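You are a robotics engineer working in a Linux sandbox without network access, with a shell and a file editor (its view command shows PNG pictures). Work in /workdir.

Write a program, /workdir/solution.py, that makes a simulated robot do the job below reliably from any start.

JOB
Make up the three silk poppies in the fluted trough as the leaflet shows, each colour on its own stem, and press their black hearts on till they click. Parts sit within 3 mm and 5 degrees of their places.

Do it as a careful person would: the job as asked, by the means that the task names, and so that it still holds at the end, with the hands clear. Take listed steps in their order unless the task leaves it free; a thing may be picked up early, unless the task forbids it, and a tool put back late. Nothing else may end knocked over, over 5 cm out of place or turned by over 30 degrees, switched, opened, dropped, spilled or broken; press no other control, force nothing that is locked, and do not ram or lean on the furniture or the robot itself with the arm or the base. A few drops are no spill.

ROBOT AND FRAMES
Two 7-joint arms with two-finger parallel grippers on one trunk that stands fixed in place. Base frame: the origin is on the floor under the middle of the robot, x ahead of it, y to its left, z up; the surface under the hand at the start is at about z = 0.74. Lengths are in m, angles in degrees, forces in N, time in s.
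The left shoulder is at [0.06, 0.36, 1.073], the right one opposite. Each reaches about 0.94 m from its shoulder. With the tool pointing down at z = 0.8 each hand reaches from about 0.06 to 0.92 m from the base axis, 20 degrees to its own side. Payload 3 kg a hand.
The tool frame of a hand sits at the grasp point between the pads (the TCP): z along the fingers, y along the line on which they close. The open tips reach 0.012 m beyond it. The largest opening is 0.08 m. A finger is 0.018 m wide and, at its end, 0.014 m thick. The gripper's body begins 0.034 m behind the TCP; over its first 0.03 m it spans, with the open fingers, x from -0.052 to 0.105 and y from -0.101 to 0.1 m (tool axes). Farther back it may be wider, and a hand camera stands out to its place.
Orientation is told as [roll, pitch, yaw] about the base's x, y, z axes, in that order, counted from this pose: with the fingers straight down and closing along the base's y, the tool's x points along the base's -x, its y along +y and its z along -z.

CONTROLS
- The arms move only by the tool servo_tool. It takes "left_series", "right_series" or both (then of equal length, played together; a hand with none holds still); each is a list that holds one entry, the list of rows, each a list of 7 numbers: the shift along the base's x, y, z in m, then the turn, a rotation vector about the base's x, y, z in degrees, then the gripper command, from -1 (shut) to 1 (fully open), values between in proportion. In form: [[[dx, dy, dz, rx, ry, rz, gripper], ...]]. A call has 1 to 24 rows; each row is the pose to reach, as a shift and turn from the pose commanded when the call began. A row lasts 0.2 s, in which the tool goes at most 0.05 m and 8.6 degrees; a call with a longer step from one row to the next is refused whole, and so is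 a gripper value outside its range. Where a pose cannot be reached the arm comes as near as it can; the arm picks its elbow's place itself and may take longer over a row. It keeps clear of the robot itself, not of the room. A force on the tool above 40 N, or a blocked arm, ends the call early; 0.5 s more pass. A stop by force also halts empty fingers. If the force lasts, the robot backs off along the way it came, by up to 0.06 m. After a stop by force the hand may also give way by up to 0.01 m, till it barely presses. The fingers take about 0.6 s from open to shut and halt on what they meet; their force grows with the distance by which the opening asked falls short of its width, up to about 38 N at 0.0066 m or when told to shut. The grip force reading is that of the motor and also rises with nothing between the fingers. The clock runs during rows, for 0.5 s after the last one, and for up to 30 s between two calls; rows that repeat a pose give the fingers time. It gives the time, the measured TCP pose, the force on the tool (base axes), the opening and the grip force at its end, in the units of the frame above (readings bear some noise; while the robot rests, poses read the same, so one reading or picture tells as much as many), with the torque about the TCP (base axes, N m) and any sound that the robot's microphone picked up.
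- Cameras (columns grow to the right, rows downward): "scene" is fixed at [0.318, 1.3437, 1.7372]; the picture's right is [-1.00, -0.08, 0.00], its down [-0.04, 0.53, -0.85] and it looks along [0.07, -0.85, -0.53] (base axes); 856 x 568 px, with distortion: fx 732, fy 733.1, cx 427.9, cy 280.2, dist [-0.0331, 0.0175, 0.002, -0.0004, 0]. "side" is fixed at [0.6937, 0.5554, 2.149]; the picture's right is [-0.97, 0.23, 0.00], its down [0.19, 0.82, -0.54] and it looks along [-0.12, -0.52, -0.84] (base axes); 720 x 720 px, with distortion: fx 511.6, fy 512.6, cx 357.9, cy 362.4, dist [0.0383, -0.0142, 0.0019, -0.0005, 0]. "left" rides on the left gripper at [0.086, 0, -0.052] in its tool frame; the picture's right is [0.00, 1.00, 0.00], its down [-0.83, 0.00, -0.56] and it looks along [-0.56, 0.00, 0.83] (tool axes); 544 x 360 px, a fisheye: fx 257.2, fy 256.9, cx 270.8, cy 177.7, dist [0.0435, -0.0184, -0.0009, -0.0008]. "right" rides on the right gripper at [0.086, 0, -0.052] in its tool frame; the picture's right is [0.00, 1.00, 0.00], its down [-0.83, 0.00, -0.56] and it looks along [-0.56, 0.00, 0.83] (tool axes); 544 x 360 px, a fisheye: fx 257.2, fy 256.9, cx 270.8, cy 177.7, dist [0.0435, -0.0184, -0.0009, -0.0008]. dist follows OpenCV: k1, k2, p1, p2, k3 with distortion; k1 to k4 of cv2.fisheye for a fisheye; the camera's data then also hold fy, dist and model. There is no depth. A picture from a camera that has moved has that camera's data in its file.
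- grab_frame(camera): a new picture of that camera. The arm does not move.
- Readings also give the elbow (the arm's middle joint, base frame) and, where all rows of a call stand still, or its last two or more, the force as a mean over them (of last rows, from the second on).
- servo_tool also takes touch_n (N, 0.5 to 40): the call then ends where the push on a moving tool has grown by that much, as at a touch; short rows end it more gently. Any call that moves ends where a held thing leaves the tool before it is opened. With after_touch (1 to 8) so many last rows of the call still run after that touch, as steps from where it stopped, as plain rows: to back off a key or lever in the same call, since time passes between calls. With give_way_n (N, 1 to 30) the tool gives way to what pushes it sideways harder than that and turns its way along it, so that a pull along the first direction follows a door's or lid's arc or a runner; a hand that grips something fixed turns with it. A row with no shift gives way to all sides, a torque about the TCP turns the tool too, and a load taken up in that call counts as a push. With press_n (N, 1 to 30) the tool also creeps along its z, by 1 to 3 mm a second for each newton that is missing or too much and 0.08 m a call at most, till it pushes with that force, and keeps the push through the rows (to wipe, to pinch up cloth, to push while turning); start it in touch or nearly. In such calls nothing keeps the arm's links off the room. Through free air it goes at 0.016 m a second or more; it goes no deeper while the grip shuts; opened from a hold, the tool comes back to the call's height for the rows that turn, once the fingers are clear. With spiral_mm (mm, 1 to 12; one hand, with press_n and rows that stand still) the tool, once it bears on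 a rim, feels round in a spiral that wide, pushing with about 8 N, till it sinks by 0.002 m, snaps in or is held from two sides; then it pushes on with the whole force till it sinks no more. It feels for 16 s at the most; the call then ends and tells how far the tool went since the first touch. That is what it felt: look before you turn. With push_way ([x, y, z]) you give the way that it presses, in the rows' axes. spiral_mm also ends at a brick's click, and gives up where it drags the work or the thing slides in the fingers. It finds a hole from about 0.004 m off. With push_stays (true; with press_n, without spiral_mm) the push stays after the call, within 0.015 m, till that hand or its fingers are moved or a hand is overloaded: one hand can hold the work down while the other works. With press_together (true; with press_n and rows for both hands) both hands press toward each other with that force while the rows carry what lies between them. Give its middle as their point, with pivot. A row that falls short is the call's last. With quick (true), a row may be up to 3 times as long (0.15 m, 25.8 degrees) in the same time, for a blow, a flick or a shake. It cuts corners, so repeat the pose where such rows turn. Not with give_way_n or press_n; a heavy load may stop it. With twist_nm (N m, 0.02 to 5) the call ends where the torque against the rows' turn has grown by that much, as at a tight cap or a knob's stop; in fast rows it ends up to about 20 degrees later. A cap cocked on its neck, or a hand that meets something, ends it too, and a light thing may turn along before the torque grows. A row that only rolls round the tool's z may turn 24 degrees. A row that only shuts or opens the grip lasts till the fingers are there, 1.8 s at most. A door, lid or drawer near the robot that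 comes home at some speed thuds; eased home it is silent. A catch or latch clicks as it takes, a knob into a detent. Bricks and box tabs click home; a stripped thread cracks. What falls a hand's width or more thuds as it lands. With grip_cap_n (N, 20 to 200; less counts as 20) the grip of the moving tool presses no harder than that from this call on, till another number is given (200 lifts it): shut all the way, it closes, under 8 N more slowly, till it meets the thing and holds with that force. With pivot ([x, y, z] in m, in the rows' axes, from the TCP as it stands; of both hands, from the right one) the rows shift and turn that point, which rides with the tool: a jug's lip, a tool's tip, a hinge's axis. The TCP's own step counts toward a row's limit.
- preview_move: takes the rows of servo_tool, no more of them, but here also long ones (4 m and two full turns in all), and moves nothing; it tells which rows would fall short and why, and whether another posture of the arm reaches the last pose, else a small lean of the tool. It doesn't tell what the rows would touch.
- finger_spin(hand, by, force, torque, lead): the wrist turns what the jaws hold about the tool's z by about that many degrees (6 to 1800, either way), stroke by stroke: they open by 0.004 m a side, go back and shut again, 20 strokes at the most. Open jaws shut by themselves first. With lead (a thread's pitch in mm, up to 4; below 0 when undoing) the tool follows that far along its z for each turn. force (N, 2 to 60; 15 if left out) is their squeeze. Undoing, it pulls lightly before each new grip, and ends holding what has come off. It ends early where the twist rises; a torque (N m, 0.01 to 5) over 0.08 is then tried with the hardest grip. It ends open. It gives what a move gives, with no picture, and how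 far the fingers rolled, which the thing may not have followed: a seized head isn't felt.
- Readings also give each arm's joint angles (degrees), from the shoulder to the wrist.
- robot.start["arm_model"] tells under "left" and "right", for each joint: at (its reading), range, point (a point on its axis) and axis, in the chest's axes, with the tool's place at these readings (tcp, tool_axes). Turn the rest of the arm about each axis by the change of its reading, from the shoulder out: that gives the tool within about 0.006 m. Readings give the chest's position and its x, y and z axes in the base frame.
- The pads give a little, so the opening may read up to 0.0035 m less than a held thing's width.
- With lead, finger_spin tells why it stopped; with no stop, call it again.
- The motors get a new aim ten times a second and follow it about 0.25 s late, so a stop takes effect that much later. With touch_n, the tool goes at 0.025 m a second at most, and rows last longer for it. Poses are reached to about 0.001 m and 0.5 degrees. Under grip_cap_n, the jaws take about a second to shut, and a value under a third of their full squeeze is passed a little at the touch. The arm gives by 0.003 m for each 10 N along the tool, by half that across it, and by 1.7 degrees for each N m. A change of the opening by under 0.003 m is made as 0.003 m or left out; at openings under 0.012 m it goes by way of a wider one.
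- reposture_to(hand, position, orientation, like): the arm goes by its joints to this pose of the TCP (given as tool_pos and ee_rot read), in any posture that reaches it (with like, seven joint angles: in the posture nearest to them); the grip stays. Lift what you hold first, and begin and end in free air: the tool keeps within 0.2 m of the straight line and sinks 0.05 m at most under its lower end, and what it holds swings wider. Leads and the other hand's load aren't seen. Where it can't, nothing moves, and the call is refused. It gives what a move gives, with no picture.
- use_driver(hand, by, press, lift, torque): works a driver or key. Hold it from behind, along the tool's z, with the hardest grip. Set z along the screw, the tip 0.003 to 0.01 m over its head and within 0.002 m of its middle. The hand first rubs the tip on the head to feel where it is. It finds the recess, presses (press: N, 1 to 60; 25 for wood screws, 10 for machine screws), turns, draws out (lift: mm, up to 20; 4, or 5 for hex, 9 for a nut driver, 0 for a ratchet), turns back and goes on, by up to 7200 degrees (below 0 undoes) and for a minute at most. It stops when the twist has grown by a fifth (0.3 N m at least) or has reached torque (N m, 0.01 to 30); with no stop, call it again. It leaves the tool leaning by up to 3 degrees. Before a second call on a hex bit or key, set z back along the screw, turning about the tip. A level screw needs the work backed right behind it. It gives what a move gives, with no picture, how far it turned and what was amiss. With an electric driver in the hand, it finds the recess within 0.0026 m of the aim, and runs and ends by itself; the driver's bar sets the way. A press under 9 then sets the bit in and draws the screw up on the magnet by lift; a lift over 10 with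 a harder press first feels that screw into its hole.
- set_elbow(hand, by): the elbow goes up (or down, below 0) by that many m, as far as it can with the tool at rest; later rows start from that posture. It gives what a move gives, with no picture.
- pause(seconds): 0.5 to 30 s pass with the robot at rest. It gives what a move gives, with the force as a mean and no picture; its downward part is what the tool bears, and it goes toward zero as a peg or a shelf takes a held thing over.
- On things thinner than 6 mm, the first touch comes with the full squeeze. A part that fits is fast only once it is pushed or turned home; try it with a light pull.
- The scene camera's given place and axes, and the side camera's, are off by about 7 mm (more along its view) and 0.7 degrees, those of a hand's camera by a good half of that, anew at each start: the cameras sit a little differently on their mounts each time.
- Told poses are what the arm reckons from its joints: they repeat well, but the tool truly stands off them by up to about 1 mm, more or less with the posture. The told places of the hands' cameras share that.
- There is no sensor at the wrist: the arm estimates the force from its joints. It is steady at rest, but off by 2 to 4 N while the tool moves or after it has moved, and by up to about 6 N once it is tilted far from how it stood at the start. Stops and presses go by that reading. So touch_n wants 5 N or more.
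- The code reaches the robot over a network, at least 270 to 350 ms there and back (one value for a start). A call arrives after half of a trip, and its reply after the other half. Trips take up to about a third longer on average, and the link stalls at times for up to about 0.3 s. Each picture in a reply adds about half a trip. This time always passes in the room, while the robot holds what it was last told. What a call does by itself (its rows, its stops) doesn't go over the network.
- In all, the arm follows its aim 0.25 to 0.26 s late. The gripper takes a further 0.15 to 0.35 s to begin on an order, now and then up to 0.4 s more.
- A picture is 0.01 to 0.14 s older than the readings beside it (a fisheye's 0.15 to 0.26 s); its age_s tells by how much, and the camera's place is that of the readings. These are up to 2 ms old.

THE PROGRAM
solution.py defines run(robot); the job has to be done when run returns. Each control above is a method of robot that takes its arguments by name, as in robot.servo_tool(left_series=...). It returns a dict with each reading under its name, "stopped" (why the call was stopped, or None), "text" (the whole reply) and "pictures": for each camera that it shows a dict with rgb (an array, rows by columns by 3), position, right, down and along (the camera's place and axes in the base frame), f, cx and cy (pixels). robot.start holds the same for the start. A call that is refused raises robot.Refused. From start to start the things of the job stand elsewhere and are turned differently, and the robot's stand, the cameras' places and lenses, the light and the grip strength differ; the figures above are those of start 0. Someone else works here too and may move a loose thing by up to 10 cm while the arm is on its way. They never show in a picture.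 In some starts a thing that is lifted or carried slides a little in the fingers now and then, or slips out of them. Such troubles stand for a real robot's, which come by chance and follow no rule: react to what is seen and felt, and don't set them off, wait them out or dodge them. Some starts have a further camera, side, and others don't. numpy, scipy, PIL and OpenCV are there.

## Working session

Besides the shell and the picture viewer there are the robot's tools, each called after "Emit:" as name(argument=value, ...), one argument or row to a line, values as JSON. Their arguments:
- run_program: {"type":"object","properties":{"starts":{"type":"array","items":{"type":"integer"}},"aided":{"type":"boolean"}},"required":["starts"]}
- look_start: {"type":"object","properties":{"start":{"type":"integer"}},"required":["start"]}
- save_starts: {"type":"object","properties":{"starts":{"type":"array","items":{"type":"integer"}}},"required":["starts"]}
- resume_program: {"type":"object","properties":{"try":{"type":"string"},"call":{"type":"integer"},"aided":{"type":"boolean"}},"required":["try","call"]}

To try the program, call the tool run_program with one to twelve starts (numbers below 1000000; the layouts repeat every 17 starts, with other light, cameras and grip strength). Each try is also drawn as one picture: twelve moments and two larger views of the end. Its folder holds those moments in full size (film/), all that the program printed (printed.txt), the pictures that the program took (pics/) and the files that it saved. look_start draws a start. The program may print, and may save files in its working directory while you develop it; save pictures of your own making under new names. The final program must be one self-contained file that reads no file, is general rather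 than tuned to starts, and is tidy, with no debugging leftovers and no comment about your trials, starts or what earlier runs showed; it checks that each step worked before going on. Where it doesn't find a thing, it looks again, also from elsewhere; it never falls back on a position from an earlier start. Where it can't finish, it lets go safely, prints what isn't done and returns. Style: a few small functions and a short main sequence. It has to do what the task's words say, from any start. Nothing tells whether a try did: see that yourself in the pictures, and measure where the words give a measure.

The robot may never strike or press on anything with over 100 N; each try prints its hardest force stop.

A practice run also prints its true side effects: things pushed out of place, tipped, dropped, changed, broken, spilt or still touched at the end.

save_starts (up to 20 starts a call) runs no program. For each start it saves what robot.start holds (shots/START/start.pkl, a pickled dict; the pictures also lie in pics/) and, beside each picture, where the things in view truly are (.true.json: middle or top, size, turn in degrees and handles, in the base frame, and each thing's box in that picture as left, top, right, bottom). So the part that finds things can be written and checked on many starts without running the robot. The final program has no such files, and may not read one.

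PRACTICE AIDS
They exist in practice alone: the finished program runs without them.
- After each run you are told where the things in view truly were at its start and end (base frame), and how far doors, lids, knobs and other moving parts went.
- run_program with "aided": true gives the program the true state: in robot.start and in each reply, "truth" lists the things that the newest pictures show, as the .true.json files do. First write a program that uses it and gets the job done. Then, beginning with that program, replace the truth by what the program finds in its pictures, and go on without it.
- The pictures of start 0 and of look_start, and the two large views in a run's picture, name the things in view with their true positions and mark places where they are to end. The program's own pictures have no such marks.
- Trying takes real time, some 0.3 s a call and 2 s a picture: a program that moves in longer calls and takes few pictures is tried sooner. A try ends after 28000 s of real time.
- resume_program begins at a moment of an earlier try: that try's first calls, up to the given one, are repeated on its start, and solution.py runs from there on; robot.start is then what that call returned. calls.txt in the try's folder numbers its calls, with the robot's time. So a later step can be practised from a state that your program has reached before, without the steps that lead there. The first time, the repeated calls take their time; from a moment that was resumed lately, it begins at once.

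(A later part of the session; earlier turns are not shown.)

```bash
cd /workdir && cat src/f_bench.py src/g_plan.py
```

```text
# ---------------------------------------------------------------- what stands where

HOLE_TOP, HOLE_DEPTH = 0.0525, 0.0345
STEM_FLOORS = [TABLE + 0.004, TABLE + HOLE_TOP - HOLE_DEPTH]  # in the rack and in the trough
FLOWERS = [("medium stem", "blue", 0.085), ("long stem", "cream", 0.0), ("short stem", "red", -0.085)]
STEPS = ["stem", "leaves", "calyx", "ring", "cup", "heart"]
TURN = {"leaves": 25, "ring": 0, "cup": 36}                                           # against the trough
CARRY = {"leaves": 0.02, "calyx": 0.024, "ring": 0.016, "cup": 0.011, "heart": 0.0045}  # down the tip, before letting go
SEAT = {"calyx": 0.027, "ring": 0.018, "cup": 0.013, "heart": 0.009}                    # under the stem's top
COLLAR = {"short stem": 0.0655, "medium stem": 0.0765, "long stem": 0.088}


class Flower:
    """`parts` are the things that are in place, the stem first; `along` is its hole's place in the trough."""

    def __init__(self, stem, colour, along):
        self.stem, self.colour, self.along, self.parts = stem, colour, along, []
        self.arm, self.askew, self.clicked = None, 0, False

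    def __str__(self):
        return f"{self.colour} poppy"

    def needs(self, step):
        return self.stem if step == "stem" else step, self.colour if step in ("ring", "cup") else "black" if step == "heart" else "green"

    def top(self):
        return np.append(self.parts[0].pose[:2, 3], self.seat("stem") + SHAPES[self.stem].height)

    def seat(self, kind):
        """The height at which a part's foot comes to rest."""
        on_stem = 0 if "stem" in kind else COLLAR[self.stem] if kind == "leaves" else SHAPES[self.stem].height - SEAT[kind]
        return TABLE + HOLE_TOP - HOLE_DEPTH + on_stem


class Bench:
    """`home` is the trough's own place while it is slid aside; `foreseen` are things to plan round that aren't there yet."""

    def __init__(self, robot):
        self.robot, self.arms = robot, [Arm(robot, "left"), Arm(robot, "right")]
        self.flowers = [Flower(*flower) for flower in FLOWERS]
        self.trough, self.rack, self.leaflet = Thing("trough", "cream"), Thing("rack", "cream"), Thing("leaflet", "white")
        self.loose = [Thing(*flower.needs(step)) for step in STEPS for flower in self.flowers]
        self.foreseen, self.home = [], None

    def hole(self, along):
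        return place(self.trough.pose, (along, 0, HOLE_TOP))

    def leaflet_yaw(self, part):
        return yaw_of(self.trough.pose) + TURN.get(part.kind, 0)

    def in_sight(self, kind, colour):
        things = [thing for thing in self.loose if (thing.kind, thing.colour) == (kind, colour) and thing.pose is not None]
        if not things:
            raise Trouble(f"the {colour} {kind} is not to be seen")
        return things

    def mounted(self):
        return [part for flower in self.flowers for part in flower.parts]

    def points(self, *skip):
        """Points on everything that could be in the way."""
        skip = [*skip, *(arm.held for arm in self.arms)]
        things = [self.trough, self.rack, self.leaflet, *self.loose, *self.mounted(), *self.foreseen]
        return np.concatenate([np.full((1, 3), 9.0)] + [thing.points() for thing in things if thing.pose is not None and thing not in skip])

    def holder(self):
        return next((arm for arm in self.arms if arm.held), None)

    def find_trough(self, tours):
        score, pose = max((sighting for views in tours for sighting in sightings(views, Thing("foam", "green"))),
                          key=lambda sighting: sighting[0], default=(0, None))
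        if score < 0.35:
            raise Trouble("the trough is not to be seen")
        pose = frame((*pose[:2, 3], TABLE), wrap(yaw_of(pose) + 90, 180) - 90)
        if self.trough.pose is None or np.linalg.norm((pose - self.trough.pose)[:2, 3]) > 0.007:
            for part in self.mounted():
                part.pose = pose @ np.linalg.inv(self.trough.pose) @ part.pose
            self.trough.pose = pose

    def find_leaflet(self, views):
        """The leaflet is told by the red and the blue poppy that are printed side by side near its lower edge."""
        best = 0.8
        reds, blues = (list(sightings(views, Thing("disc", colour))) for colour in ("red", "blue"))
        for (red_score, red), (blue_score, blue) in itertools.product(reds, blues):
            across = (red - blue)[:2, 3]
            score = red_score + blue_score - 50 * abs(np.linalg.norm(across) - 0.127)
            if score > best and across[1] > 0.09:
                best, yaw = score, np.degrees(np.arctan2(-across[0], across[1]))
                self.leaflet.pose = frame((*red[:2, 3], TABLE), yaw) @ frame((-0.024, 0.036, 0))
        if self.leaflet.pose is None:
            raise Trouble("the leaflet is not to be seen")

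    def is_taken(self, thing, pose):
        """Whether something that is known already stands where this thing seems to be."""
        middle = place(pose, UP * min(thing.shape.hold, thing.shape.height / 2))
        large = [self.leaflet] if "stem" in thing.kind else [self.leaflet, self.trough, self.rack]
        return (any(other.covers(middle, thing.shape.width / 3) for other in large if other.pose is not None)
                or np.linalg.norm(self.points() - middle, axis=1).min() < 0.011)

    def find_loose(self, tours):
        """Gives each loose thing the best sighting of its kind that nothing else accounts for."""
        wanted = [thing for thing in self.loose if thing not in [arm.held for arm in self.arms]]
        for thing in wanted:
            thing.pose = None
        for _, alike in itertools.groupby(wanted, str):
            alike = list(alike)
            seen = [sighting for views in tours for sighting in sightings(views, alike[0])]
            for score, pose in sorted(seen, key=lambda sighting: -sighting[0]):
                if alike and score > 0.45 and not self.is_taken(alike[0], pose):
                    alike.pop().pose = pose
            self.find_rack()

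    def find_rack(self):
        """The rack is what the three stems first stand in."""
        feet = [thing.pose[:3, 3] for thing in self.loose if "stem" in thing.kind and thing.pose is not None]
        if self.rack.pose is None and len(feet) == 3:
            row = max((a - b for a, b in itertools.combinations(feet, 2)), key=np.linalg.norm)
            self.rack.pose = frame((*np.mean(feet, 0)[:2], TABLE), np.degrees(np.arctan2(row[1], row[0])))

    def free_spots(self, part):
        """Bare places at which a part can be set down: two that both hands reach, and one to either side."""
        places = BENCH[::5, ::5].reshape(-1, 3)
        free = np.minimum(cKDTree(self.points(part)[:, :2]).query(places[:, :2])[0], 0.085) - (places[:, 0] < 0.595)
        found = []
        for wish in ((0.64, 0.06), (0.64, -0.06), (0.7, 0.3), (0.7, -0.3)):
            best = np.argmax(free - 0.3 * np.linalg.norm(places[:, :2] - wish, axis=1))
            found += [places[best]] if free[best] > 0.04 else []
            free -= np.linalg.norm(places - places[best], axis=1) < 0.05
        return found


def rest_pose(arm, y=0.4):
    return tool_frame((0.62 if arm.held else 0.57, arm.sign * y, 1.02), 0, 12)


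def travel(bench, arm, end, gap=None):
    """Takes the hand to a pose by the lowest way that keeps clear of everything."""
    start, points = arm.pose, bench.points()
    tree, opening = cKDTree(points), max(gap or 0, arm.read("finger_gap"))

    def clear(pose):
        room = arm.clearance(pose, opening, points) if arm.slack(pose) > -0.004 else -1
        return min(room, tree.query(place(pose @ arm.grip, arm.held.shape.sparse))[0].min()) if arm.held else room

    def margin(route):
        return min(clear(pose) - min(0.025, *(room + 0.2 * np.linalg.norm((pose - near)[:3, 3]) for near, room in ends))
                   for pose in arm.path(route, 0.015))

    ends = [(pose, clear(pose) - 0.004) for pose in (start, end)]
    routes = [[end]] if np.linalg.norm((end - start)[:3, 3]) < 0.1 or min(start[2, 3], end[2, 3]) > 0.87 else []
    for back, height in itertools.product((0, 0.08, 0.16), np.arange(0.88, 1.17, 0.04)):
        over = [arm.within(shifted(pose, (-back * (pose[0, 3] > 0.64), 0, max(height - pose[2, 3], 0)))) for pose in (start, end)]
        routes.append([*over, end])
    route = next((route for route in routes if margin(route) > 0), None) or max(routes, key=margin)
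    if margin(route) < -0.015:
        raise Trouble(f"the {arm.side} hand has no clear way")
    arm.raise_elbow()
    arm.arrive(*route, gap=gap)


def call_on(bench, arm):
    """Clears the way for this arm."""
    for other in bench.arms:
        if other is not arm and np.linalg.norm((other.pose - rest_pose(other))[:3, 3]) > 0.02:
            travel(bench, other, rest_pose(other))


def without_held(view, arm):
    return view.without(place(view.tool @ arm.grip, arm.held.shape.sparse * [1.15, 1.15, 1])) if arm.held else view


def survey(bench, sideways=0.0):
    """Looks over the bench with the hands that are free: for the trough and, with both, for everything else."""
    tours = []
    for arm in [arm for arm in bench.arms if not arm.held]:
        call_on(bench, arm)
        views = []
        for y in (0.08, 0.24, 0.4):
            travel(bench, arm, rest_pose(arm, y + sideways), OPEN)
            views.append(arm.look())
        tours.append(arm.calibrate(views) if arm.white is None else views)
    bench.find_trough(tours)
    if len(tours) == 2:
        bench.find_leaflet(tours[0] + tours[1])
        bench.find_loose(tours)


# ---------------------------------------------------------------- choosing a grip and a way

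HOVER, ASIDE, ABOVE = 0.035, 0.035, 0.007
TILTS, NOTCH = np.array([-45, -40, -30, -20, -10, 0, 5, 10, 15, 20, 25, 30, 35]), 4
HEADINGS = wrap(np.arange(0, 360, NOTCH))
ENOUGH = 2


class Site:
    """A place at which a thing is gripped or let go, with the height over it from which the hand looks."""

    def __init__(self, bench, thing, pose, hover=None, skip=(), flower=None):
        self.thing, self.pose, self.flower = thing, pose, flower
        self.hover = hover or (0.055 if "stem" in thing.kind else HOVER)
        self.points = bench.points(thing, *skip)
        self.points = self.points[np.linalg.norm(self.points - pose[:3, 3], axis=1) < 0.45]

    def tool(self, heading, tilt):
        point = place(self.pose, UP * self.thing.shape.hold) + UP * ABOVE
        point[2] = max(point[2], TABLE + 0.0015 + 0.012 * np.cos(np.radians(tilt)) + 0.009 * abs(np.sin(np.radians(tilt))))
        return tool_frame(point, heading, tilt)

    def opening(self, tool):
        """How wide the fingers have to be to get round the thing."""
        local = place(np.linalg.inv(tool) @ self.pose, self.thing.shape.sparse)
        return min(2 * np.abs(local[np.abs(local[:, 0]) < 0.014, 1]).max(initial=0) + 0.013, OPEN)

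    def lookouts(self, arm, tool):
        over = shifted(tool, UP * self.hover)
        return [arm.within(over @ frame(offset)) for offset in ((-0.045, 0, -0.055), (0, ASIDE, 0), (0, -ASIDE, 0))]

    def room(self, arm, tool):
        """How well the hand can work here like this: about the mm that it has to spare."""
        slack = min(arm.slack(tool), arm.slack(shifted(tool, UP * self.hover)))
        if slack < 0 or (self.flower and tilt_of(tool) < -4):
            return -99
        opening = self.opening(tool)
        clear = arm.clearance(tool, opening, self.points)
        if clear > 0:
            clear = min(clear, *(arm.clearance(pose, opening, self.points) for pose in self.lookouts(arm, tool)[1:]))
        awkward = abs(tilt_of(tool) - 15) / 8 + abs(arm.twist(tool)) / 50
        return min(1000 * clear, 12 + 1000 * slack, 24) / (1 + awkward / 18)

    def rooms(self, arms):
        """The room for each arm, tilt and heading."""
        return np.array([[[self.room(arm, self.tool(heading, tilt)) for heading in HEADINGS] for tilt in TILTS] for arm in arms])

    def grips(self, arms):
        """The room for taking the thing from here, by arm, tilt and grip."""
        return grippable(self.thing, by_grip(self.rooms(arms), yaw_of(self.pose)))

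    def handiest(self, arm, upright=0):
        scores = self.grips([arm])[0] - upright * TILTS[:, None]
        tilt, grip = np.unravel_index(scores.argmax(), scores.shape)
        return self.tool(HEADINGS[grip] + yaw_of(self.pose), TILTS[tilt])


def by_grip(rooms, yaw):
    """The rooms with the heading counted from a thing that is turned by `yaw`."""
    return np.roll(rooms, -int(round(yaw / NOTCH)), 2)


def grippable(thing, rooms):
    """The rooms, less for grips in which the pads would turn the thing: leaves are best taken between their blades,
    petals where they are narrowest."""
    if thing.shape.spin == 72:
        return rooms * (1 - np.abs(wrap(HEADINGS, 36)) / 50)
    askew = np.abs(wrap(HEADINGS, 180)) * (thing.kind == "leaves")
    return np.where(askew > 60, -99, rooms * np.where(askew > 25, 0.5, 1 - askew / 250))


def goal_site(bench, flower, thing):
    if "stem" in thing.kind:
        return Site(bench, thing, frame(bench.hole(flower.along) - UP * HOLE_DEPTH), flower=flower)
    pose = frame(flower.top() - UP * CARRY[thing.kind], bench.leaflet_yaw(thing))
    return Site(bench, thing, pose, HOVER + CARRY[thing.kind], flower.parts, flower)


def ways_aside(bench, thing, stations=None, onward=24):
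    """Ways to leave the thing at these sites, or on the bare table; `onward` is the room, by grip, for the leg after."""
    found, onward = [], grippable(thing, onward)
    for station in [Site(bench, thing, frame(spot)) for spot in bench.free_spots(thing)] if stations is None else stations:
        rooms = station.rooms(bench.arms)
        found += [(station, yaw, by_grip(rooms, yaw), 0.45 * np.minimum(by_grip(rooms, yaw), onward).max()) for yaw in HEADINGS]
    return found


def ways(bench, flower, thing):
    """Each place and turn at which the thing may be let go, as (site, yaw, rooms by grip, how good the way on is).
    To be gripped anew, a stem can be left in an empty hole, and any other part on the table."""
    goal, spin = goal_site(bench, flower, thing), thing.shape.spin or NOTCH
    rooms, holes = goal.rooms(bench.arms), None
    found = [(goal, yaw, by_grip(rooms, yaw), 99) for yaw in yaw_of(goal.pose) + np.arange(0, 360, spin)]
    if "stem" in thing.kind:
        holes = [goal_site(bench, other, thing) for other in bench.flowers if other is not flower and not other.parts]
    return goal, found + ways_aside(bench, thing, holes, np.max([way[2] for way in found], 0))


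def choose_grip(bench, things, found):
    """Of these things, the one that is best taken, with the arm and the tool's pose for it."""
    onward = np.max([np.minimum(rooms, worth) + 0.1 * rooms for _, _, rooms, worth in found], 0)
    best = (ENOUGH, None)
    for thing in things:
        site, yaw = Site(bench, thing, thing.pose), yaw_of(thing.pose)
        here = site.grips(bench.arms)
        scores = np.minimum(here, onward) + 0.05 * (here + onward)
        arm, tilt, grip = np.unravel_index(scores.argmax(), scores.shape)
        if scores.max() > best[0]:
            best = scores.max(), (site, bench.arms[arm], site.tool(HEADINGS[grip] + yaw, TILTS[tilt]))
    if best[1] is None:
        raise Trouble(f"there is no room to take the {things[0]} to its place")
    return best[1]


def choose_drop(arm, found):
    """The best place for what the arm holds, and the thing's pose there."""
    def score(way):
        room = way[0].room(arm, frame(way[0].pose[:3, 3], way[1]) @ np.linalg.inv(arm.grip))
        return min(room, way[3]) + 0.1 * room
    site, yaw, _, _ = best = max(found, key=score)
    if score(best) < ENOUGH:
        raise Trouble(f"there is no room to put the {arm.held} anywhere")
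    return site, frame(site.pose[:3, 3], yaw)
```

```bash
cd /workdir && cat src/a_geometry.py src/b_shapes.py src/e_arm.py; cat dev.py; cat x3.py; cat sub.py lg.sh
```

```text
"""Makes up three silk poppies in the trough, as the leaflet shows.

Everything is found with the hand cameras, by laying models of the parts over their outlines in the pictures.
A part and the pin that it goes on are each measured from the same two places relative to the hand, so that
the errors of the camera cancel. Poses are 4 x 4 matrices; a thing's z runs up its axis from its foot.
"""
import contextlib
import copy
import itertools

import cv2
import numpy as np
from scipy import ndimage
from scipy.spatial import cKDTree
from scipy.spatial.distance import cdist
from scipy.spatial.transform import Rotation

TABLE = 0.74
UP = np.array([0.0, 0.0, 1.0])


class Trouble(Exception):
    """A step did not work out."""


# ---------------------------------------------------------------- geometry

def unit(vectors):
    return vectors / np.maximum(np.linalg.norm(vectors, axis=-1, keepdims=True), 1e-12)


def wrap(angle, period=360):
    return (angle + period / 2) % period - period / 2


def frame(position=(0, 0, 0), yaw=0, pitch=0):
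    pose = np.eye(4)
    pose[:3, :3] = Rotation.from_euler("yz", [pitch, yaw], degrees=True).as_matrix()
    pose[:3, 3] = position
    return pose


def tool_frame(position, heading, tilt):
    """The hand faces `heading` and leans back by `tilt`, which lowers its camera."""
    return frame(position, heading, 180 - tilt)


def heading_of(tool):
    return np.degrees(np.arctan2(-tool[0, 1], tool[1, 1]))


def tilt_of(tool):
    return np.degrees(np.arctan2(-tool[2, 0], -tool[2, 2]))


def yaw_of(pose):
    return np.degrees(np.arctan2(pose[1, 0] - pose[0, 1], pose[0, 0] + pose[1, 1]))


def lean_of(pose):
    return np.degrees(np.arccos(np.clip(pose[2, 2], -1, 1)))


def place(pose, points):
    return np.asarray(points) @ pose[:3, :3].T + pose[:3, 3]


def shifted(pose, shift):
    moved = pose.copy()
    moved[:3, 3] += shift
    return moved


def turned(pose, rotation, about):
    """The pose turned by a rotation vector (degrees) about a point."""
    turn = np.eye(4)
    turn[:3, :3] = Rotation.from_rotvec(rotation, degrees=True).as_matrix()
    return shifted(turn @ shifted(pose, -about), about)


def turn_between(start, end):
    return Rotation.from_matrix(end[:3, :3] @ start[:3, :3].T).as_rotvec(degrees=True)


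# ---------------------------------------------------------------- the parts (sizes in mm)

RIM = np.array([102, 107, 105, 99, 92, 89, 81, 86, 91, 93, 99, 105, 106, 102, 99, 99, 100, 95, 78, 78,
                89, 100, 105, 104, 100, 100, 105, 105, 98, 86, 76, 83, 97, 100, 99, 99, 104, 107, 106, 101,
                92, 85, 77, 85, 91, 96, 99, 105, 106, 103, 99, 99, 99, 94, 79, 84, 95, 100, 98, 98, 102]) / 100


def sweep(radii, heights):
    angles = np.linspace(0, 2 * np.pi, radii.shape[1])
    return np.stack([radii * np.cos(angles), radii * np.sin(angles), heights], -1)


def lathe(*profile, sides=24):
    return sweep(*np.array(profile, float).T[..., None].repeat(sides + 1, -1))


def petals(radii, heights):
    """Five petals: a bowl through four points of its profile, cut off along the wavy rim."""
    out = np.linspace(0, 1, 7)[:, None] * RIM
    return sweep(*(np.polyval(np.polyfit(np.linspace(0, 1, 4), values, 3), out) for values in (radii, heights)))


def blade(side):
    out, across = np.meshgrid((1 - np.cos(np.linspace(0, np.pi, 15))) / 2, [-1, 0, 1])
    return np.stack([side * (6 + 29.7 * out), 15.6 * across * np.sqrt(out - out ** 2), 5.1 + 10.6 * out + 1 - 2 * across ** 2], -1)


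def rod(length, collar):
    steps = [(3.36, 0, collar - 8), (6.15, collar, collar), (3.36, collar + 2, length - 27), (1.9, length - 27, length - 3)]
    profile = [(radius, z) for radius, low, high in steps for z in np.linspace(low, high, 1 + int(high - low) // 6)]
    return lathe((0, 0), *profile, (1.45, length), (0, length), sides=12)


def tip(length):
    """The last of a stem, counted from its top."""
    return lathe((0, -length), *((1.9, z) for z in np.linspace(-length, -3, 5)), (1.45, 0), (0, 0), sides=12)


def slab(low, high, step=6):
    """A box, as a stack of rings round its z."""
    xs, ys, zs = (np.linspace(a, b, 2 + int(b - a) // step) for a, b in zip(low, high))
    ring = [(x, ys[0]) for x in xs] + [(xs[-1], y) for y in ys] + [(x, ys[-1]) for x in xs[::-1]] + [(xs[0], y) for y in ys[::-1]]
    lid = np.array([(x, ys.mean()) for x, _ in ring])
    return np.array([np.insert(np.array(rim), 2, z, 1) for rim, z in [(lid, zs[0]), *((ring, z) for z in zs), (lid, zs[-1])]])


class Shape:
    """A mesh. `hold` is the height at which it is gripped, `width` its width there, and `spin` the turn that
    makes it look the same again (0 if it is round)."""

    def __init__(self, *grids, hold=0, width=0, spin=0):
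        self.hold, self.width, self.spin = hold / 1000, width / 1000, spin
        self.points = np.concatenate([grid.reshape(-1, 3) for grid in grids]) / 1000
        self.height, self.middle = self.points[:, 2].max(), (self.points.min(0) + self.points.max(0)) / 2
        self.sparse = self.points[np.unique(np.rint(self.points / 0.005), axis=0, return_index=True)[1]]
        quads, first = [], 0
        for grid in grids:
            index = first + np.arange(grid.size // 3).reshape(grid.shape[:2])
            quads.append(np.stack([index[:-1, :-1], index[:-1, 1:], index[1:, 1:], index[1:, :-1]], -1).reshape(-1, 4))
            first += index.size
        self.quads = np.concatenate(quads)


SHAPES = {
    "short stem": Shape(rod(136, 63.5), hold=98, width=6),
    "medium stem": Shape(rod(166, 74.5), hold=128, width=6),
    "long stem": Shape(rod(196, 86), hold=158, width=6),
    "leaves": Shape(lathe((0, 0), (7.3, 0), (7.3, 14), (0, 14)), blade(1), blade(-1), hold=13, width=14, spin=180),
    "calyx": Shape(lathe((0, 0), (7.2, 0), (9.25, 3), (9.5, 9), (0, 9)), hold=6, width=17),
    "ring": Shape(lathe((0, 0), (7.8, 0), (7.8, 5), (0, 5)), petals((7.07, 17.59, 24.26, 28.78), (1.38, 7.52, 10.55, 14.72)),
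                  hold=10, width=55.5, spin=72),
    "cup": Shape(lathe((0, 0), (7.8, 0), (7.8, 4), (0, 4)), petals((6.11, 15.44, 18.55, 19.86), (2.2, 10.2, 16.1, 22.1)),
                 hold=16.5, width=36, spin=72),
    "heart": Shape(lathe((0, 0), (7.1, 0), (7.1, 17.5), (7.8, 19), (7.3, 20.5), (4, 22.3), (0, 23)), hold=20, width=14),
    "tip for leaves": Shape(tip(27), lathe((0, -55), *((3.36, z) for z in np.linspace(-55, -27, 6)), (0, -27))),
    "tip for ring": Shape(tip(18), lathe((0, -27), (7.2, -27), (9.25, -24), (9.5, -18), (0, -18))),
    "tip for cup": Shape(tip(13)),
    "tip for heart": Shape(tip(9)),
    "foot": Shape(lathe((0, 0), (2.4, 0), *((3.36, z) for z in np.linspace(1.2, 8, 3)), (0, 8))),
    "crown": Shape(lathe((0, 18), (7.5, 18), (7.8, 19), (7.3, 20.5), (4, 22.3), (0, 23))),
    "foam": Shape(slab((-118, -28, 53.5), (118, 28, 53.5)), hold=52, spin=180),
    "eyelet": Shape(lathe((0, 0), (7.4, 0))),
    "trough": Shape(slab((-124, -34, 0), (124, 34, 54)), hold=44, width=68),
    "rack": Shape(slab((-78, -18, 0), (78, 18, 30))),
    "leaflet": Shape(place(frame(pitch=31), slab((0, -214, 0), (1, 214, 310), step=9))),
    "disc": Shape(place(frame((0, 0, 40), pitch=-59), lathe((0, 0), (21, 0))), hold=40, width=42),
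    "pads": Shape(slab((-9, 40, -4.85), (7.8, 49.6, 10.5)), slab((-9, -49.6, -4.85), (7.8, -40, 10.5))),
}
SHAPES["tip for calyx"] = SHAPES["tip for leaves"]


class Thing:
    def __init__(self, kind, colour, pose=None):
        self.kind, self.colour, self.pose, self.shape = kind, colour, pose, SHAPES[kind]

    def __str__(self):
        return f"{self.colour} {self.kind}"

    def points(self):
        return place(self.pose, self.shape.sparse)

    def covers(self, points, margin):
        """Whether any of these points comes this near to the ground that the thing stands over."""
        off = np.abs(place(np.linalg.inv(self.pose), points) - self.shape.middle) - np.ptp(self.shape.sparse, axis=0) / 2
        return bool((np.linalg.norm(np.maximum(off[..., :2], 0), axis=-1) <= margin).any())


# ---------------------------------------------------------------- the arms

HAND = np.array([[(-0.024, -0.104, -0.05), (0.024, 0.104, -0.034)], [(-0.033, -0.104, -0.115), (0.033, 0.104, -0.05)],
                 [(-0.053, -0.017, -0.082), (-0.03, 0.017, -0.043)], [(0.03, -0.016, -0.096), (0.08, 0.016, -0.063)],
                 [(0.074, -0.016, -0.082), (0.096, 0.016, -0.047)], [(0.09, -0.016, -0.082), (0.112, 0.016, -0.058)],
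                 [(-0.05, -0.05, -0.29), (0.05, 0.05, -0.105)]])
HAND_CORNERS = np.concatenate([corners(box) for box in HAND])
FOREARM = np.array([(back, side * out, radius) for side in (1, -1) for back, out, radius in
                    ((0, 0, 0.06), (0, 0.08, 0.055), (0.08, 0.07, 0.045), (0.15, 0.04, 0.055), (0.22, 0, 0.06))])
OPEN = 0.08


class Arm:
    """`pose` is where the tool was last sent, `held` what it holds and `grip` that thing's pose in the tool's frame.
    `sag` is how much too high the camera sees the held thing, and `doubt` is set when the grip has proved no good."""

    def __init__(self, robot, side):
        self.robot, self.side, self.reply = robot, side, robot.start
        self.sign = 1 if side == "left" else -1
        self.shoulder = np.add(robot.start["chest position"], (0.06, 0.36 * self.sign, 0))
        self.pose, self.gap, self.held, self.grip = self.measured(), OPEN, None, None
        self.mount, self.white, self.sag, self.doubt = np.eye(4), None, 0, False

    def read(self, name):
        return np.array(self.reply[f"{self.side}_{name}"])

    def measured(self):
        pose = frame(self.read("tool_pos"), pitch=180)
        return turned(pose, Rotation.from_euler("xyz", self.read("ee_rot"), degrees=True).as_rotvec(degrees=True), pose[:3, 3])

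    def heading(self, tool):
        """The hand's heading, counted the way round that this arm's last joint can turn."""
        return wrap(heading_of(tool) + 55 * self.sign) - 55 * self.sign

    def path(self, stops, step):
        """The poses on straight lines from here through these stops."""
        poses = []
        for start, end in zip((self.pose, *stops), stops):
            headings, shift = (self.heading(start), self.heading(end)), (end - start)[:3, 3]
            first, last = (frame(yaw=-heading) @ shifted(pose, -pose[:3, 3]) for heading, pose in zip(headings, (start, end)))
            turn = turn_between(first, last)
            count = int(max(np.linalg.norm(shift) / step, np.hypot(np.ptp(headings), np.linalg.norm(turn)) / 7)) + 1
            poses += [frame(start[:3, 3] + share * shift, np.interp(share, (0, 1), headings)) @ turned(first, turn * share, np.zeros(3))
                      for share in np.arange(1, count + 1) / count]
        return poses

    def go(self, *stops, gap=None, step=0.035, **options):
        """Goes through these poses in straight lines; with none, only works the fingers."""
        self.gap = self.gap if gap is None else min(gap, OPEN)
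        poses = self.path(stops, step) or [self.pose] * 2
        for first in range(0, len(poses), 22):
            rows = [[*(pose - self.pose)[:3, 3].tolist(), *turn_between(self.pose, pose).tolist(), float(2 * self.gap / OPEN - 1)]
                    for pose in poses[first:first + 22]]
            self.reply = self.robot.servo_tool(**{f"{self.side}_series": [rows]}, **options)
            self.pose = poses[first + len(rows) - 1]
            if self.reply["stopped"]:
                self.pose = self.measured()
                if "touch_n" not in options or "left the tool" in self.reply["stopped"]:
                    raise Trouble(f"the {self.side} arm stopped: {self.reply['stopped']}")
                return

    def arrive(self, *stops, **options):
        """Goes through free air, and checks that the hand got there with what it holds."""
        self.go(*stops, **options)
        if np.linalg.norm((self.measured() - self.pose)[:3, 3]) > 0.004:
            self.pose = self.measured()
            raise Trouble(f"the {self.side} arm fell short")
        if self.held and not self.grips(self.held):
            raise Trouble(f"the {self.held} has left the fingers")

    def raise_elbow(self):
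        """Left to itself the elbow sinks to one side, move by move."""
        sideways = unit(np.cross(UP, self.wrist(self.pose) - self.shoulder))
        if abs((self.read("elbow") - self.shoulder) @ sideways) > 0.06:
            self.reply = self.robot.set_elbow(hand=self.side, by=0.3)

    def grips(self, thing):
        return self.read("finger_gap") > max(0.0025, thing.shape.width / 3)

    def lag(self):
        """How far the tool stays above where it was sent."""
        return self.read("tool_pos")[2] - self.pose[2, 3]

    def look(self):
        picture = self.robot.grab_frame(camera=self.side)["pictures"][self.side]
        view = View(picture, self.read("finger_gap"), self.mount, self.white)
        self.pose = view.tool
        return without_hand(view)

    def calibrate(self, views):
        """Learns the camera's colours and true place from its first views, and returns them corrected."""
        self.white = table_colour(views)
        self.mount = camera_mount([View(view.picture, OPEN, self.mount, self.white) for view in views])
        return [without_hand(View(view.picture, OPEN, self.mount, self.white)) for view in views]

    def wrist(self, tool):
        """The middle of the wrist joint, which stands off the tool's axis toward the shoulder."""
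        on_axis = tool[:3, 3] - 0.207 * tool[:3, 2]
        inward = self.shoulder - on_axis
        return on_axis + 0.088 * unit(inward - (inward @ tool[:3, 2]) * tool[:3, 2])

    def twist(self, tool):
        """About where the last joint stands."""
        inward = self.shoulder - tool[:3, 3]
        level = self.heading(tool) - np.degrees(np.arctan2(-inward[1], -inward[0]))
        return self.sign * (level + wrap(np.degrees(np.arctan2(inward @ tool[:3, 1], inward @ tool[:3, 0])) - level))

    def slack(self, tool):
        """How much farther the arm could stretch at this pose; negative where it doesn't get there."""
        if not -200 < self.twist(tool) < 110 or self.sign * tool[1, 3] < -0.22:
            return -1.0
        return 0.716 - np.linalg.norm(self.wrist(tool) - self.shoulder)

    def within(self, tool):
        """The pose, drawn in toward the shoulder as far as it takes to reach it."""
        inward = unit((self.shoulder - self.wrist(tool)) * [1, 1, 0])
        return shifted(tool, inward * np.clip(1.2 * (0.002 - self.slack(tool)), 0, 0.15))

    def clearance(self, tool, gap, points):
        """How far hand, camera and forearm keep from the table and from these points."""
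        wrist = self.wrist(tool)
        back = unit(self.shoulder + 0.1 * UP - wrist)
        balls = wrist + FOREARM[:, :2] @ np.array([back, unit(np.cross(tool[:3, 2], back))])
        low, high = np.concatenate([HAND, finger_boxes(gap)]).transpose(1, 2, 0)[..., None]
        local = tool[:3, :3].T @ points.T - (tool[:3, 3] @ tool[:3, :3])[:, None]
        local = local[:, None, (np.abs(local[0] - 0.03) < 0.115) & (np.abs(local[1]) < 0.135) & (local[2] < 0.04)]
        from_hand = np.sqrt((np.maximum(np.maximum(low - local, local - high), 0) ** 2).sum(0).min(initial=1))
        from_forearm = (cdist(balls, points[points[:, 2] > wrist[2] - 0.1]).min(1, initial=1) - FOREARM[:, 2]).min()
        return min(from_hand, from_forearm, 2 * (place(tool, HAND_CORNERS)[:, 2].min() - TABLE))


# ======== DEV TAIL (not in the final file)
import pickle, time, traceback, builtins
_LOG = open('log.txt', 'w'); _FITS = []; _S = dict(call=0, robot=None, t=0, pecks=[], bench=None)
def log(*a):
    _LOG.write('[%d %.0fs] ' % (_S['call'], _S['t']) + ' '.join(str(x) for x in a) + '\n'); _LOG.flush()
def print(*a):
    log('PRINT', *a); builtins.print('[%d]' % _S['call'], *[str(x)[:150] for x in a])
def _r(x, k=1): return np.round(np.asarray(x, float), k).tolist()
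def _p(pose): return '%s y%.1f l%.1f' % (_r(pose[:3, 3] * 1000), yaw_of(pose), lean_of(pose))
class _Robot:
    def __init__(s, r): s.r = r; s.start = r.start; s.Refused = r.Refused
    def __getattr__(s, name):
        def f(**k):
            _S['call'] += 1; rep = getattr(s.r, name)(**k); _S['t'] = rep.get('time', _S['t'])
            for p in rep.get('pictures', {}).values(): p['call'] = _S['call']
            heard = [l for l in rep['text'].split('\n') if 'heard' in l]
            if rep.get('stopped') or heard: log('   !', rep.get('stopped'), heard, rep.get('left_ft_force'), rep.get('right_ft_force'))
            if name == 'set_elbow': log('   elbow', k['hand'])
            return rep
        return f
_fit = fit
def fit(views, thing, pose, spread, *a):
    out, share = _fit(views, thing, pose, spread, *a)
    caller = traceback.extract_stack(limit=5); names = [c.name for c in caller]
    if 'sightings' not in names:
        vs = []
        for v in views:
            d = {k: x for k, x in v.__dict__.items() if k not in ('rgb', 'tints', 'clear', 'picture')}
            d['picture'] = {k: x for k, x in v.picture.items() if k != 'rgb'}; d['clear'] = cv2.imencode('.png', v.clear)[1]; vs.append(d)
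        _FITS.append(dict(call=_S['call'], who=[n for n in names[:-1] if n[0] != '<' and n != 'best_fit'][-1], views=vs, kind=thing.kind, colour=thing.colour, pose=pose, spread=spread, out=out, share=share, args=a))
    return out, share
def _wrap(name, before=None, after=None):
    f = globals()[name]
    def g(*a, **k):
        st = before(*a, **k) if before else None
        out = f(*a, **k)
        if after: after(st, out, *a, **k)
        return out
    g.__name__ = name; globals()[name] = g
def _lev(arm): return tool_frame((0, 0, 0), 0, tilt_of(arm.pose)) @ arm.grip
def _lp(P): return '%s rot%s' % (_r(P[:3, 3] * 1000), _r(Rotation.from_matrix(P[:3, :3]).as_euler('zyx', degrees=True)[::-1]))
_wrap('survey', None, lambda st, out, b, *a: log('SURVEY trough', _p(b.trough.pose), '|', '; '.join('%s %s' % (t, None if t.pose is None else _p(t.pose)) for t in b.loose)))
_wrap('locate', lambda v, t, *a, **k: t.pose.copy(), lambda st, out, v, t, *a, **k: log('  locate', t, len(v), _p(out), 'd', _r((out - st)[:3, 3] * 1000), 'share %.2f' % max(f['share'] for f in _FITS[-5:] if f['kind'] == t.kind and f['call'] == _S['call'])))
_wrap('feel_grip', lambda arm, *a, **k: _lev(arm), lambda st, out, arm, v, *a, **k: log('  grip', arm.held, len(v), _lp(_lev(arm)), 'd', _r((_lev(arm) - st)[:3, 3] * 1000), 'share %.2f gap %.1f sag %.1f' % (out or 0, 1000 * arm.read('finger_gap'), 1000 * arm.sag)))
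_wrap('choose_grip', None, lambda st, out, *a: log('PICK', out[0].thing, out[1].side, _p(out[0].pose), 'h%.0f t%.0f room %.0f' % (heading_of(out[2]), tilt_of(out[2]), out[0].room(out[1], out[2]))))
_wrap('choose_drop', None, lambda st, out, arm, *a: log(' DROP', _p(out[1]), 'h%.0f t%.0f room %.0f' % (heading_of(T := out[1] @ np.linalg.inv(arm.grip)), tilt_of(T), out[0].room(arm, T))))
def _pk(st, out, arm, tool, *a):
    n = _S.pop('lags', 0); d = a[1][n - 1] if out else None
    log('  PECK', arm.held, d); _S['pecks'].append(arm.held.kind[:2] + ('' if d == (0, 0) else 'X' if d is None else '(%g,%g)' % d))
_wrap('peck', None, _pk)
_lag = Arm.lag
def _l(s): x = _lag(s); _S['lags'] = _S.get('lags', 0) + 1; log('   lag %.1f F' % (x * 1000), s.read('ft_force').tolist()); return x
Arm.lag = _l
_wrap('check_seat', None, lambda st, out, b, arm, f, part: log('  SEAT', part, 'dz %.1f' % (1000 * (_FITS[-1]['out'][2, 3] - f.seat(part.kind))), 'share %.2f' % max(x['share'] for x in _FITS[-5:] if x['call'] == _S['call']), 'yaw err %.1f' % out))
_wrap('nudge', None, lambda st, out, b, arm, site, angle=0, shift=0: (log('  NUDGE', site.thing, _r(angle), _r(1000 * shift), 'h%.0f t%.0f' % (heading_of(arm.pose), tilt_of(arm.pose))), _S['pecks'].append('T%d' % angle if angle else 'S')))
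_wrap('press_heart', None, lambda st, out, b, arm, f: (log('  PRESS', f.clicked, 'h%.0f t%.0f' % (heading_of(arm.pose), tilt_of(arm.pose))), _S['pecks'].append('CLICK' if f.clicked else 'NOCLICK')))
_wrap('find_lean', None, lambda st, out, b, arm, f: (log('  LEAN', f, d := _r(1000 * out[:2])), _S['pecks'].append('L%.0f' % np.hypot(*d))))
_wrap('push_leaves', None, lambda st, out, b, f, turn: (log('  PUSH', f, _r(turn)), _S['pecks'].append('P%d' % turn)))
_wrap('set_down', None, lambda st, out, *a: _S['pecks'].append('_'))
_run = run
def run(robot):
    t0 = time.time()
    try: _run(_Robot(robot))
    except Exception: builtins.print(traceback.format_exc()[-1500:]); log(traceback.format_exc())
    finally:
        pickle.dump(_FITS, open('fits.pkl', 'wb')); builtins.print('calls', _S['call'], 'sim', _S['t'], 'real %.0f' % (time.time() - t0), ' '.join(_S['pecks']))
def _run(robot):
    robot.start.setdefault('chest position', [0, 0, 1.0728])
    b = Bench(robot); b.loose = []; survey(b)
    for f in b.flowers:
        f.arm = b.arms[int(f.along > 0)]
        for st in STEPS:
            th = Thing(*f.needs(st)); th.pose = frame((*b.hole(f.along)[:2], f.seat(th.kind)), b.leaflet_yaw(th)); f.parts.append(th)
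    for action, flower in itertools.product((set_head, set_leaves), reversed(b.flowers)):
        persist(b, 'x', action, flower)
    for f, turn in zip(b.flowers[::-1] * 2, (30, -45, 70, -10, 12, -8)):
        push_leaves(b, f, turn); set_leaves(b, f)
    withdraw(b)
_go = Arm.go
def _g(s, *a, **k):
    _go(s, *a, **k)
    if tilt_of(s.pose) > 55: log('   low', s.side, s.read('joint angles').tolist(), s.read('elbow').tolist(), _r(1000 * (s.measured() - s.pose)[:3, 3]))
Arm.go = _g
def sub(p,a,b):
    p=p if '.' in p else __import__('glob').glob('/workdir/src/%s_*.py'%p)[0]
    s=open(p).read(); assert s.count(a)==1,(p,s.count(a),a); open(p,'w').write(s.replace(a,b,1))
#!/bin/sh
# lg.sh RUN from to
awk -F'[[ ]' -v a=$2 -v b=$3 '$2+0>=a && $2+0<=b' runs/$1/log.txt | sed 's/green //; s/the commanded pose now.*//' | cut -c1-${4:-150}
```

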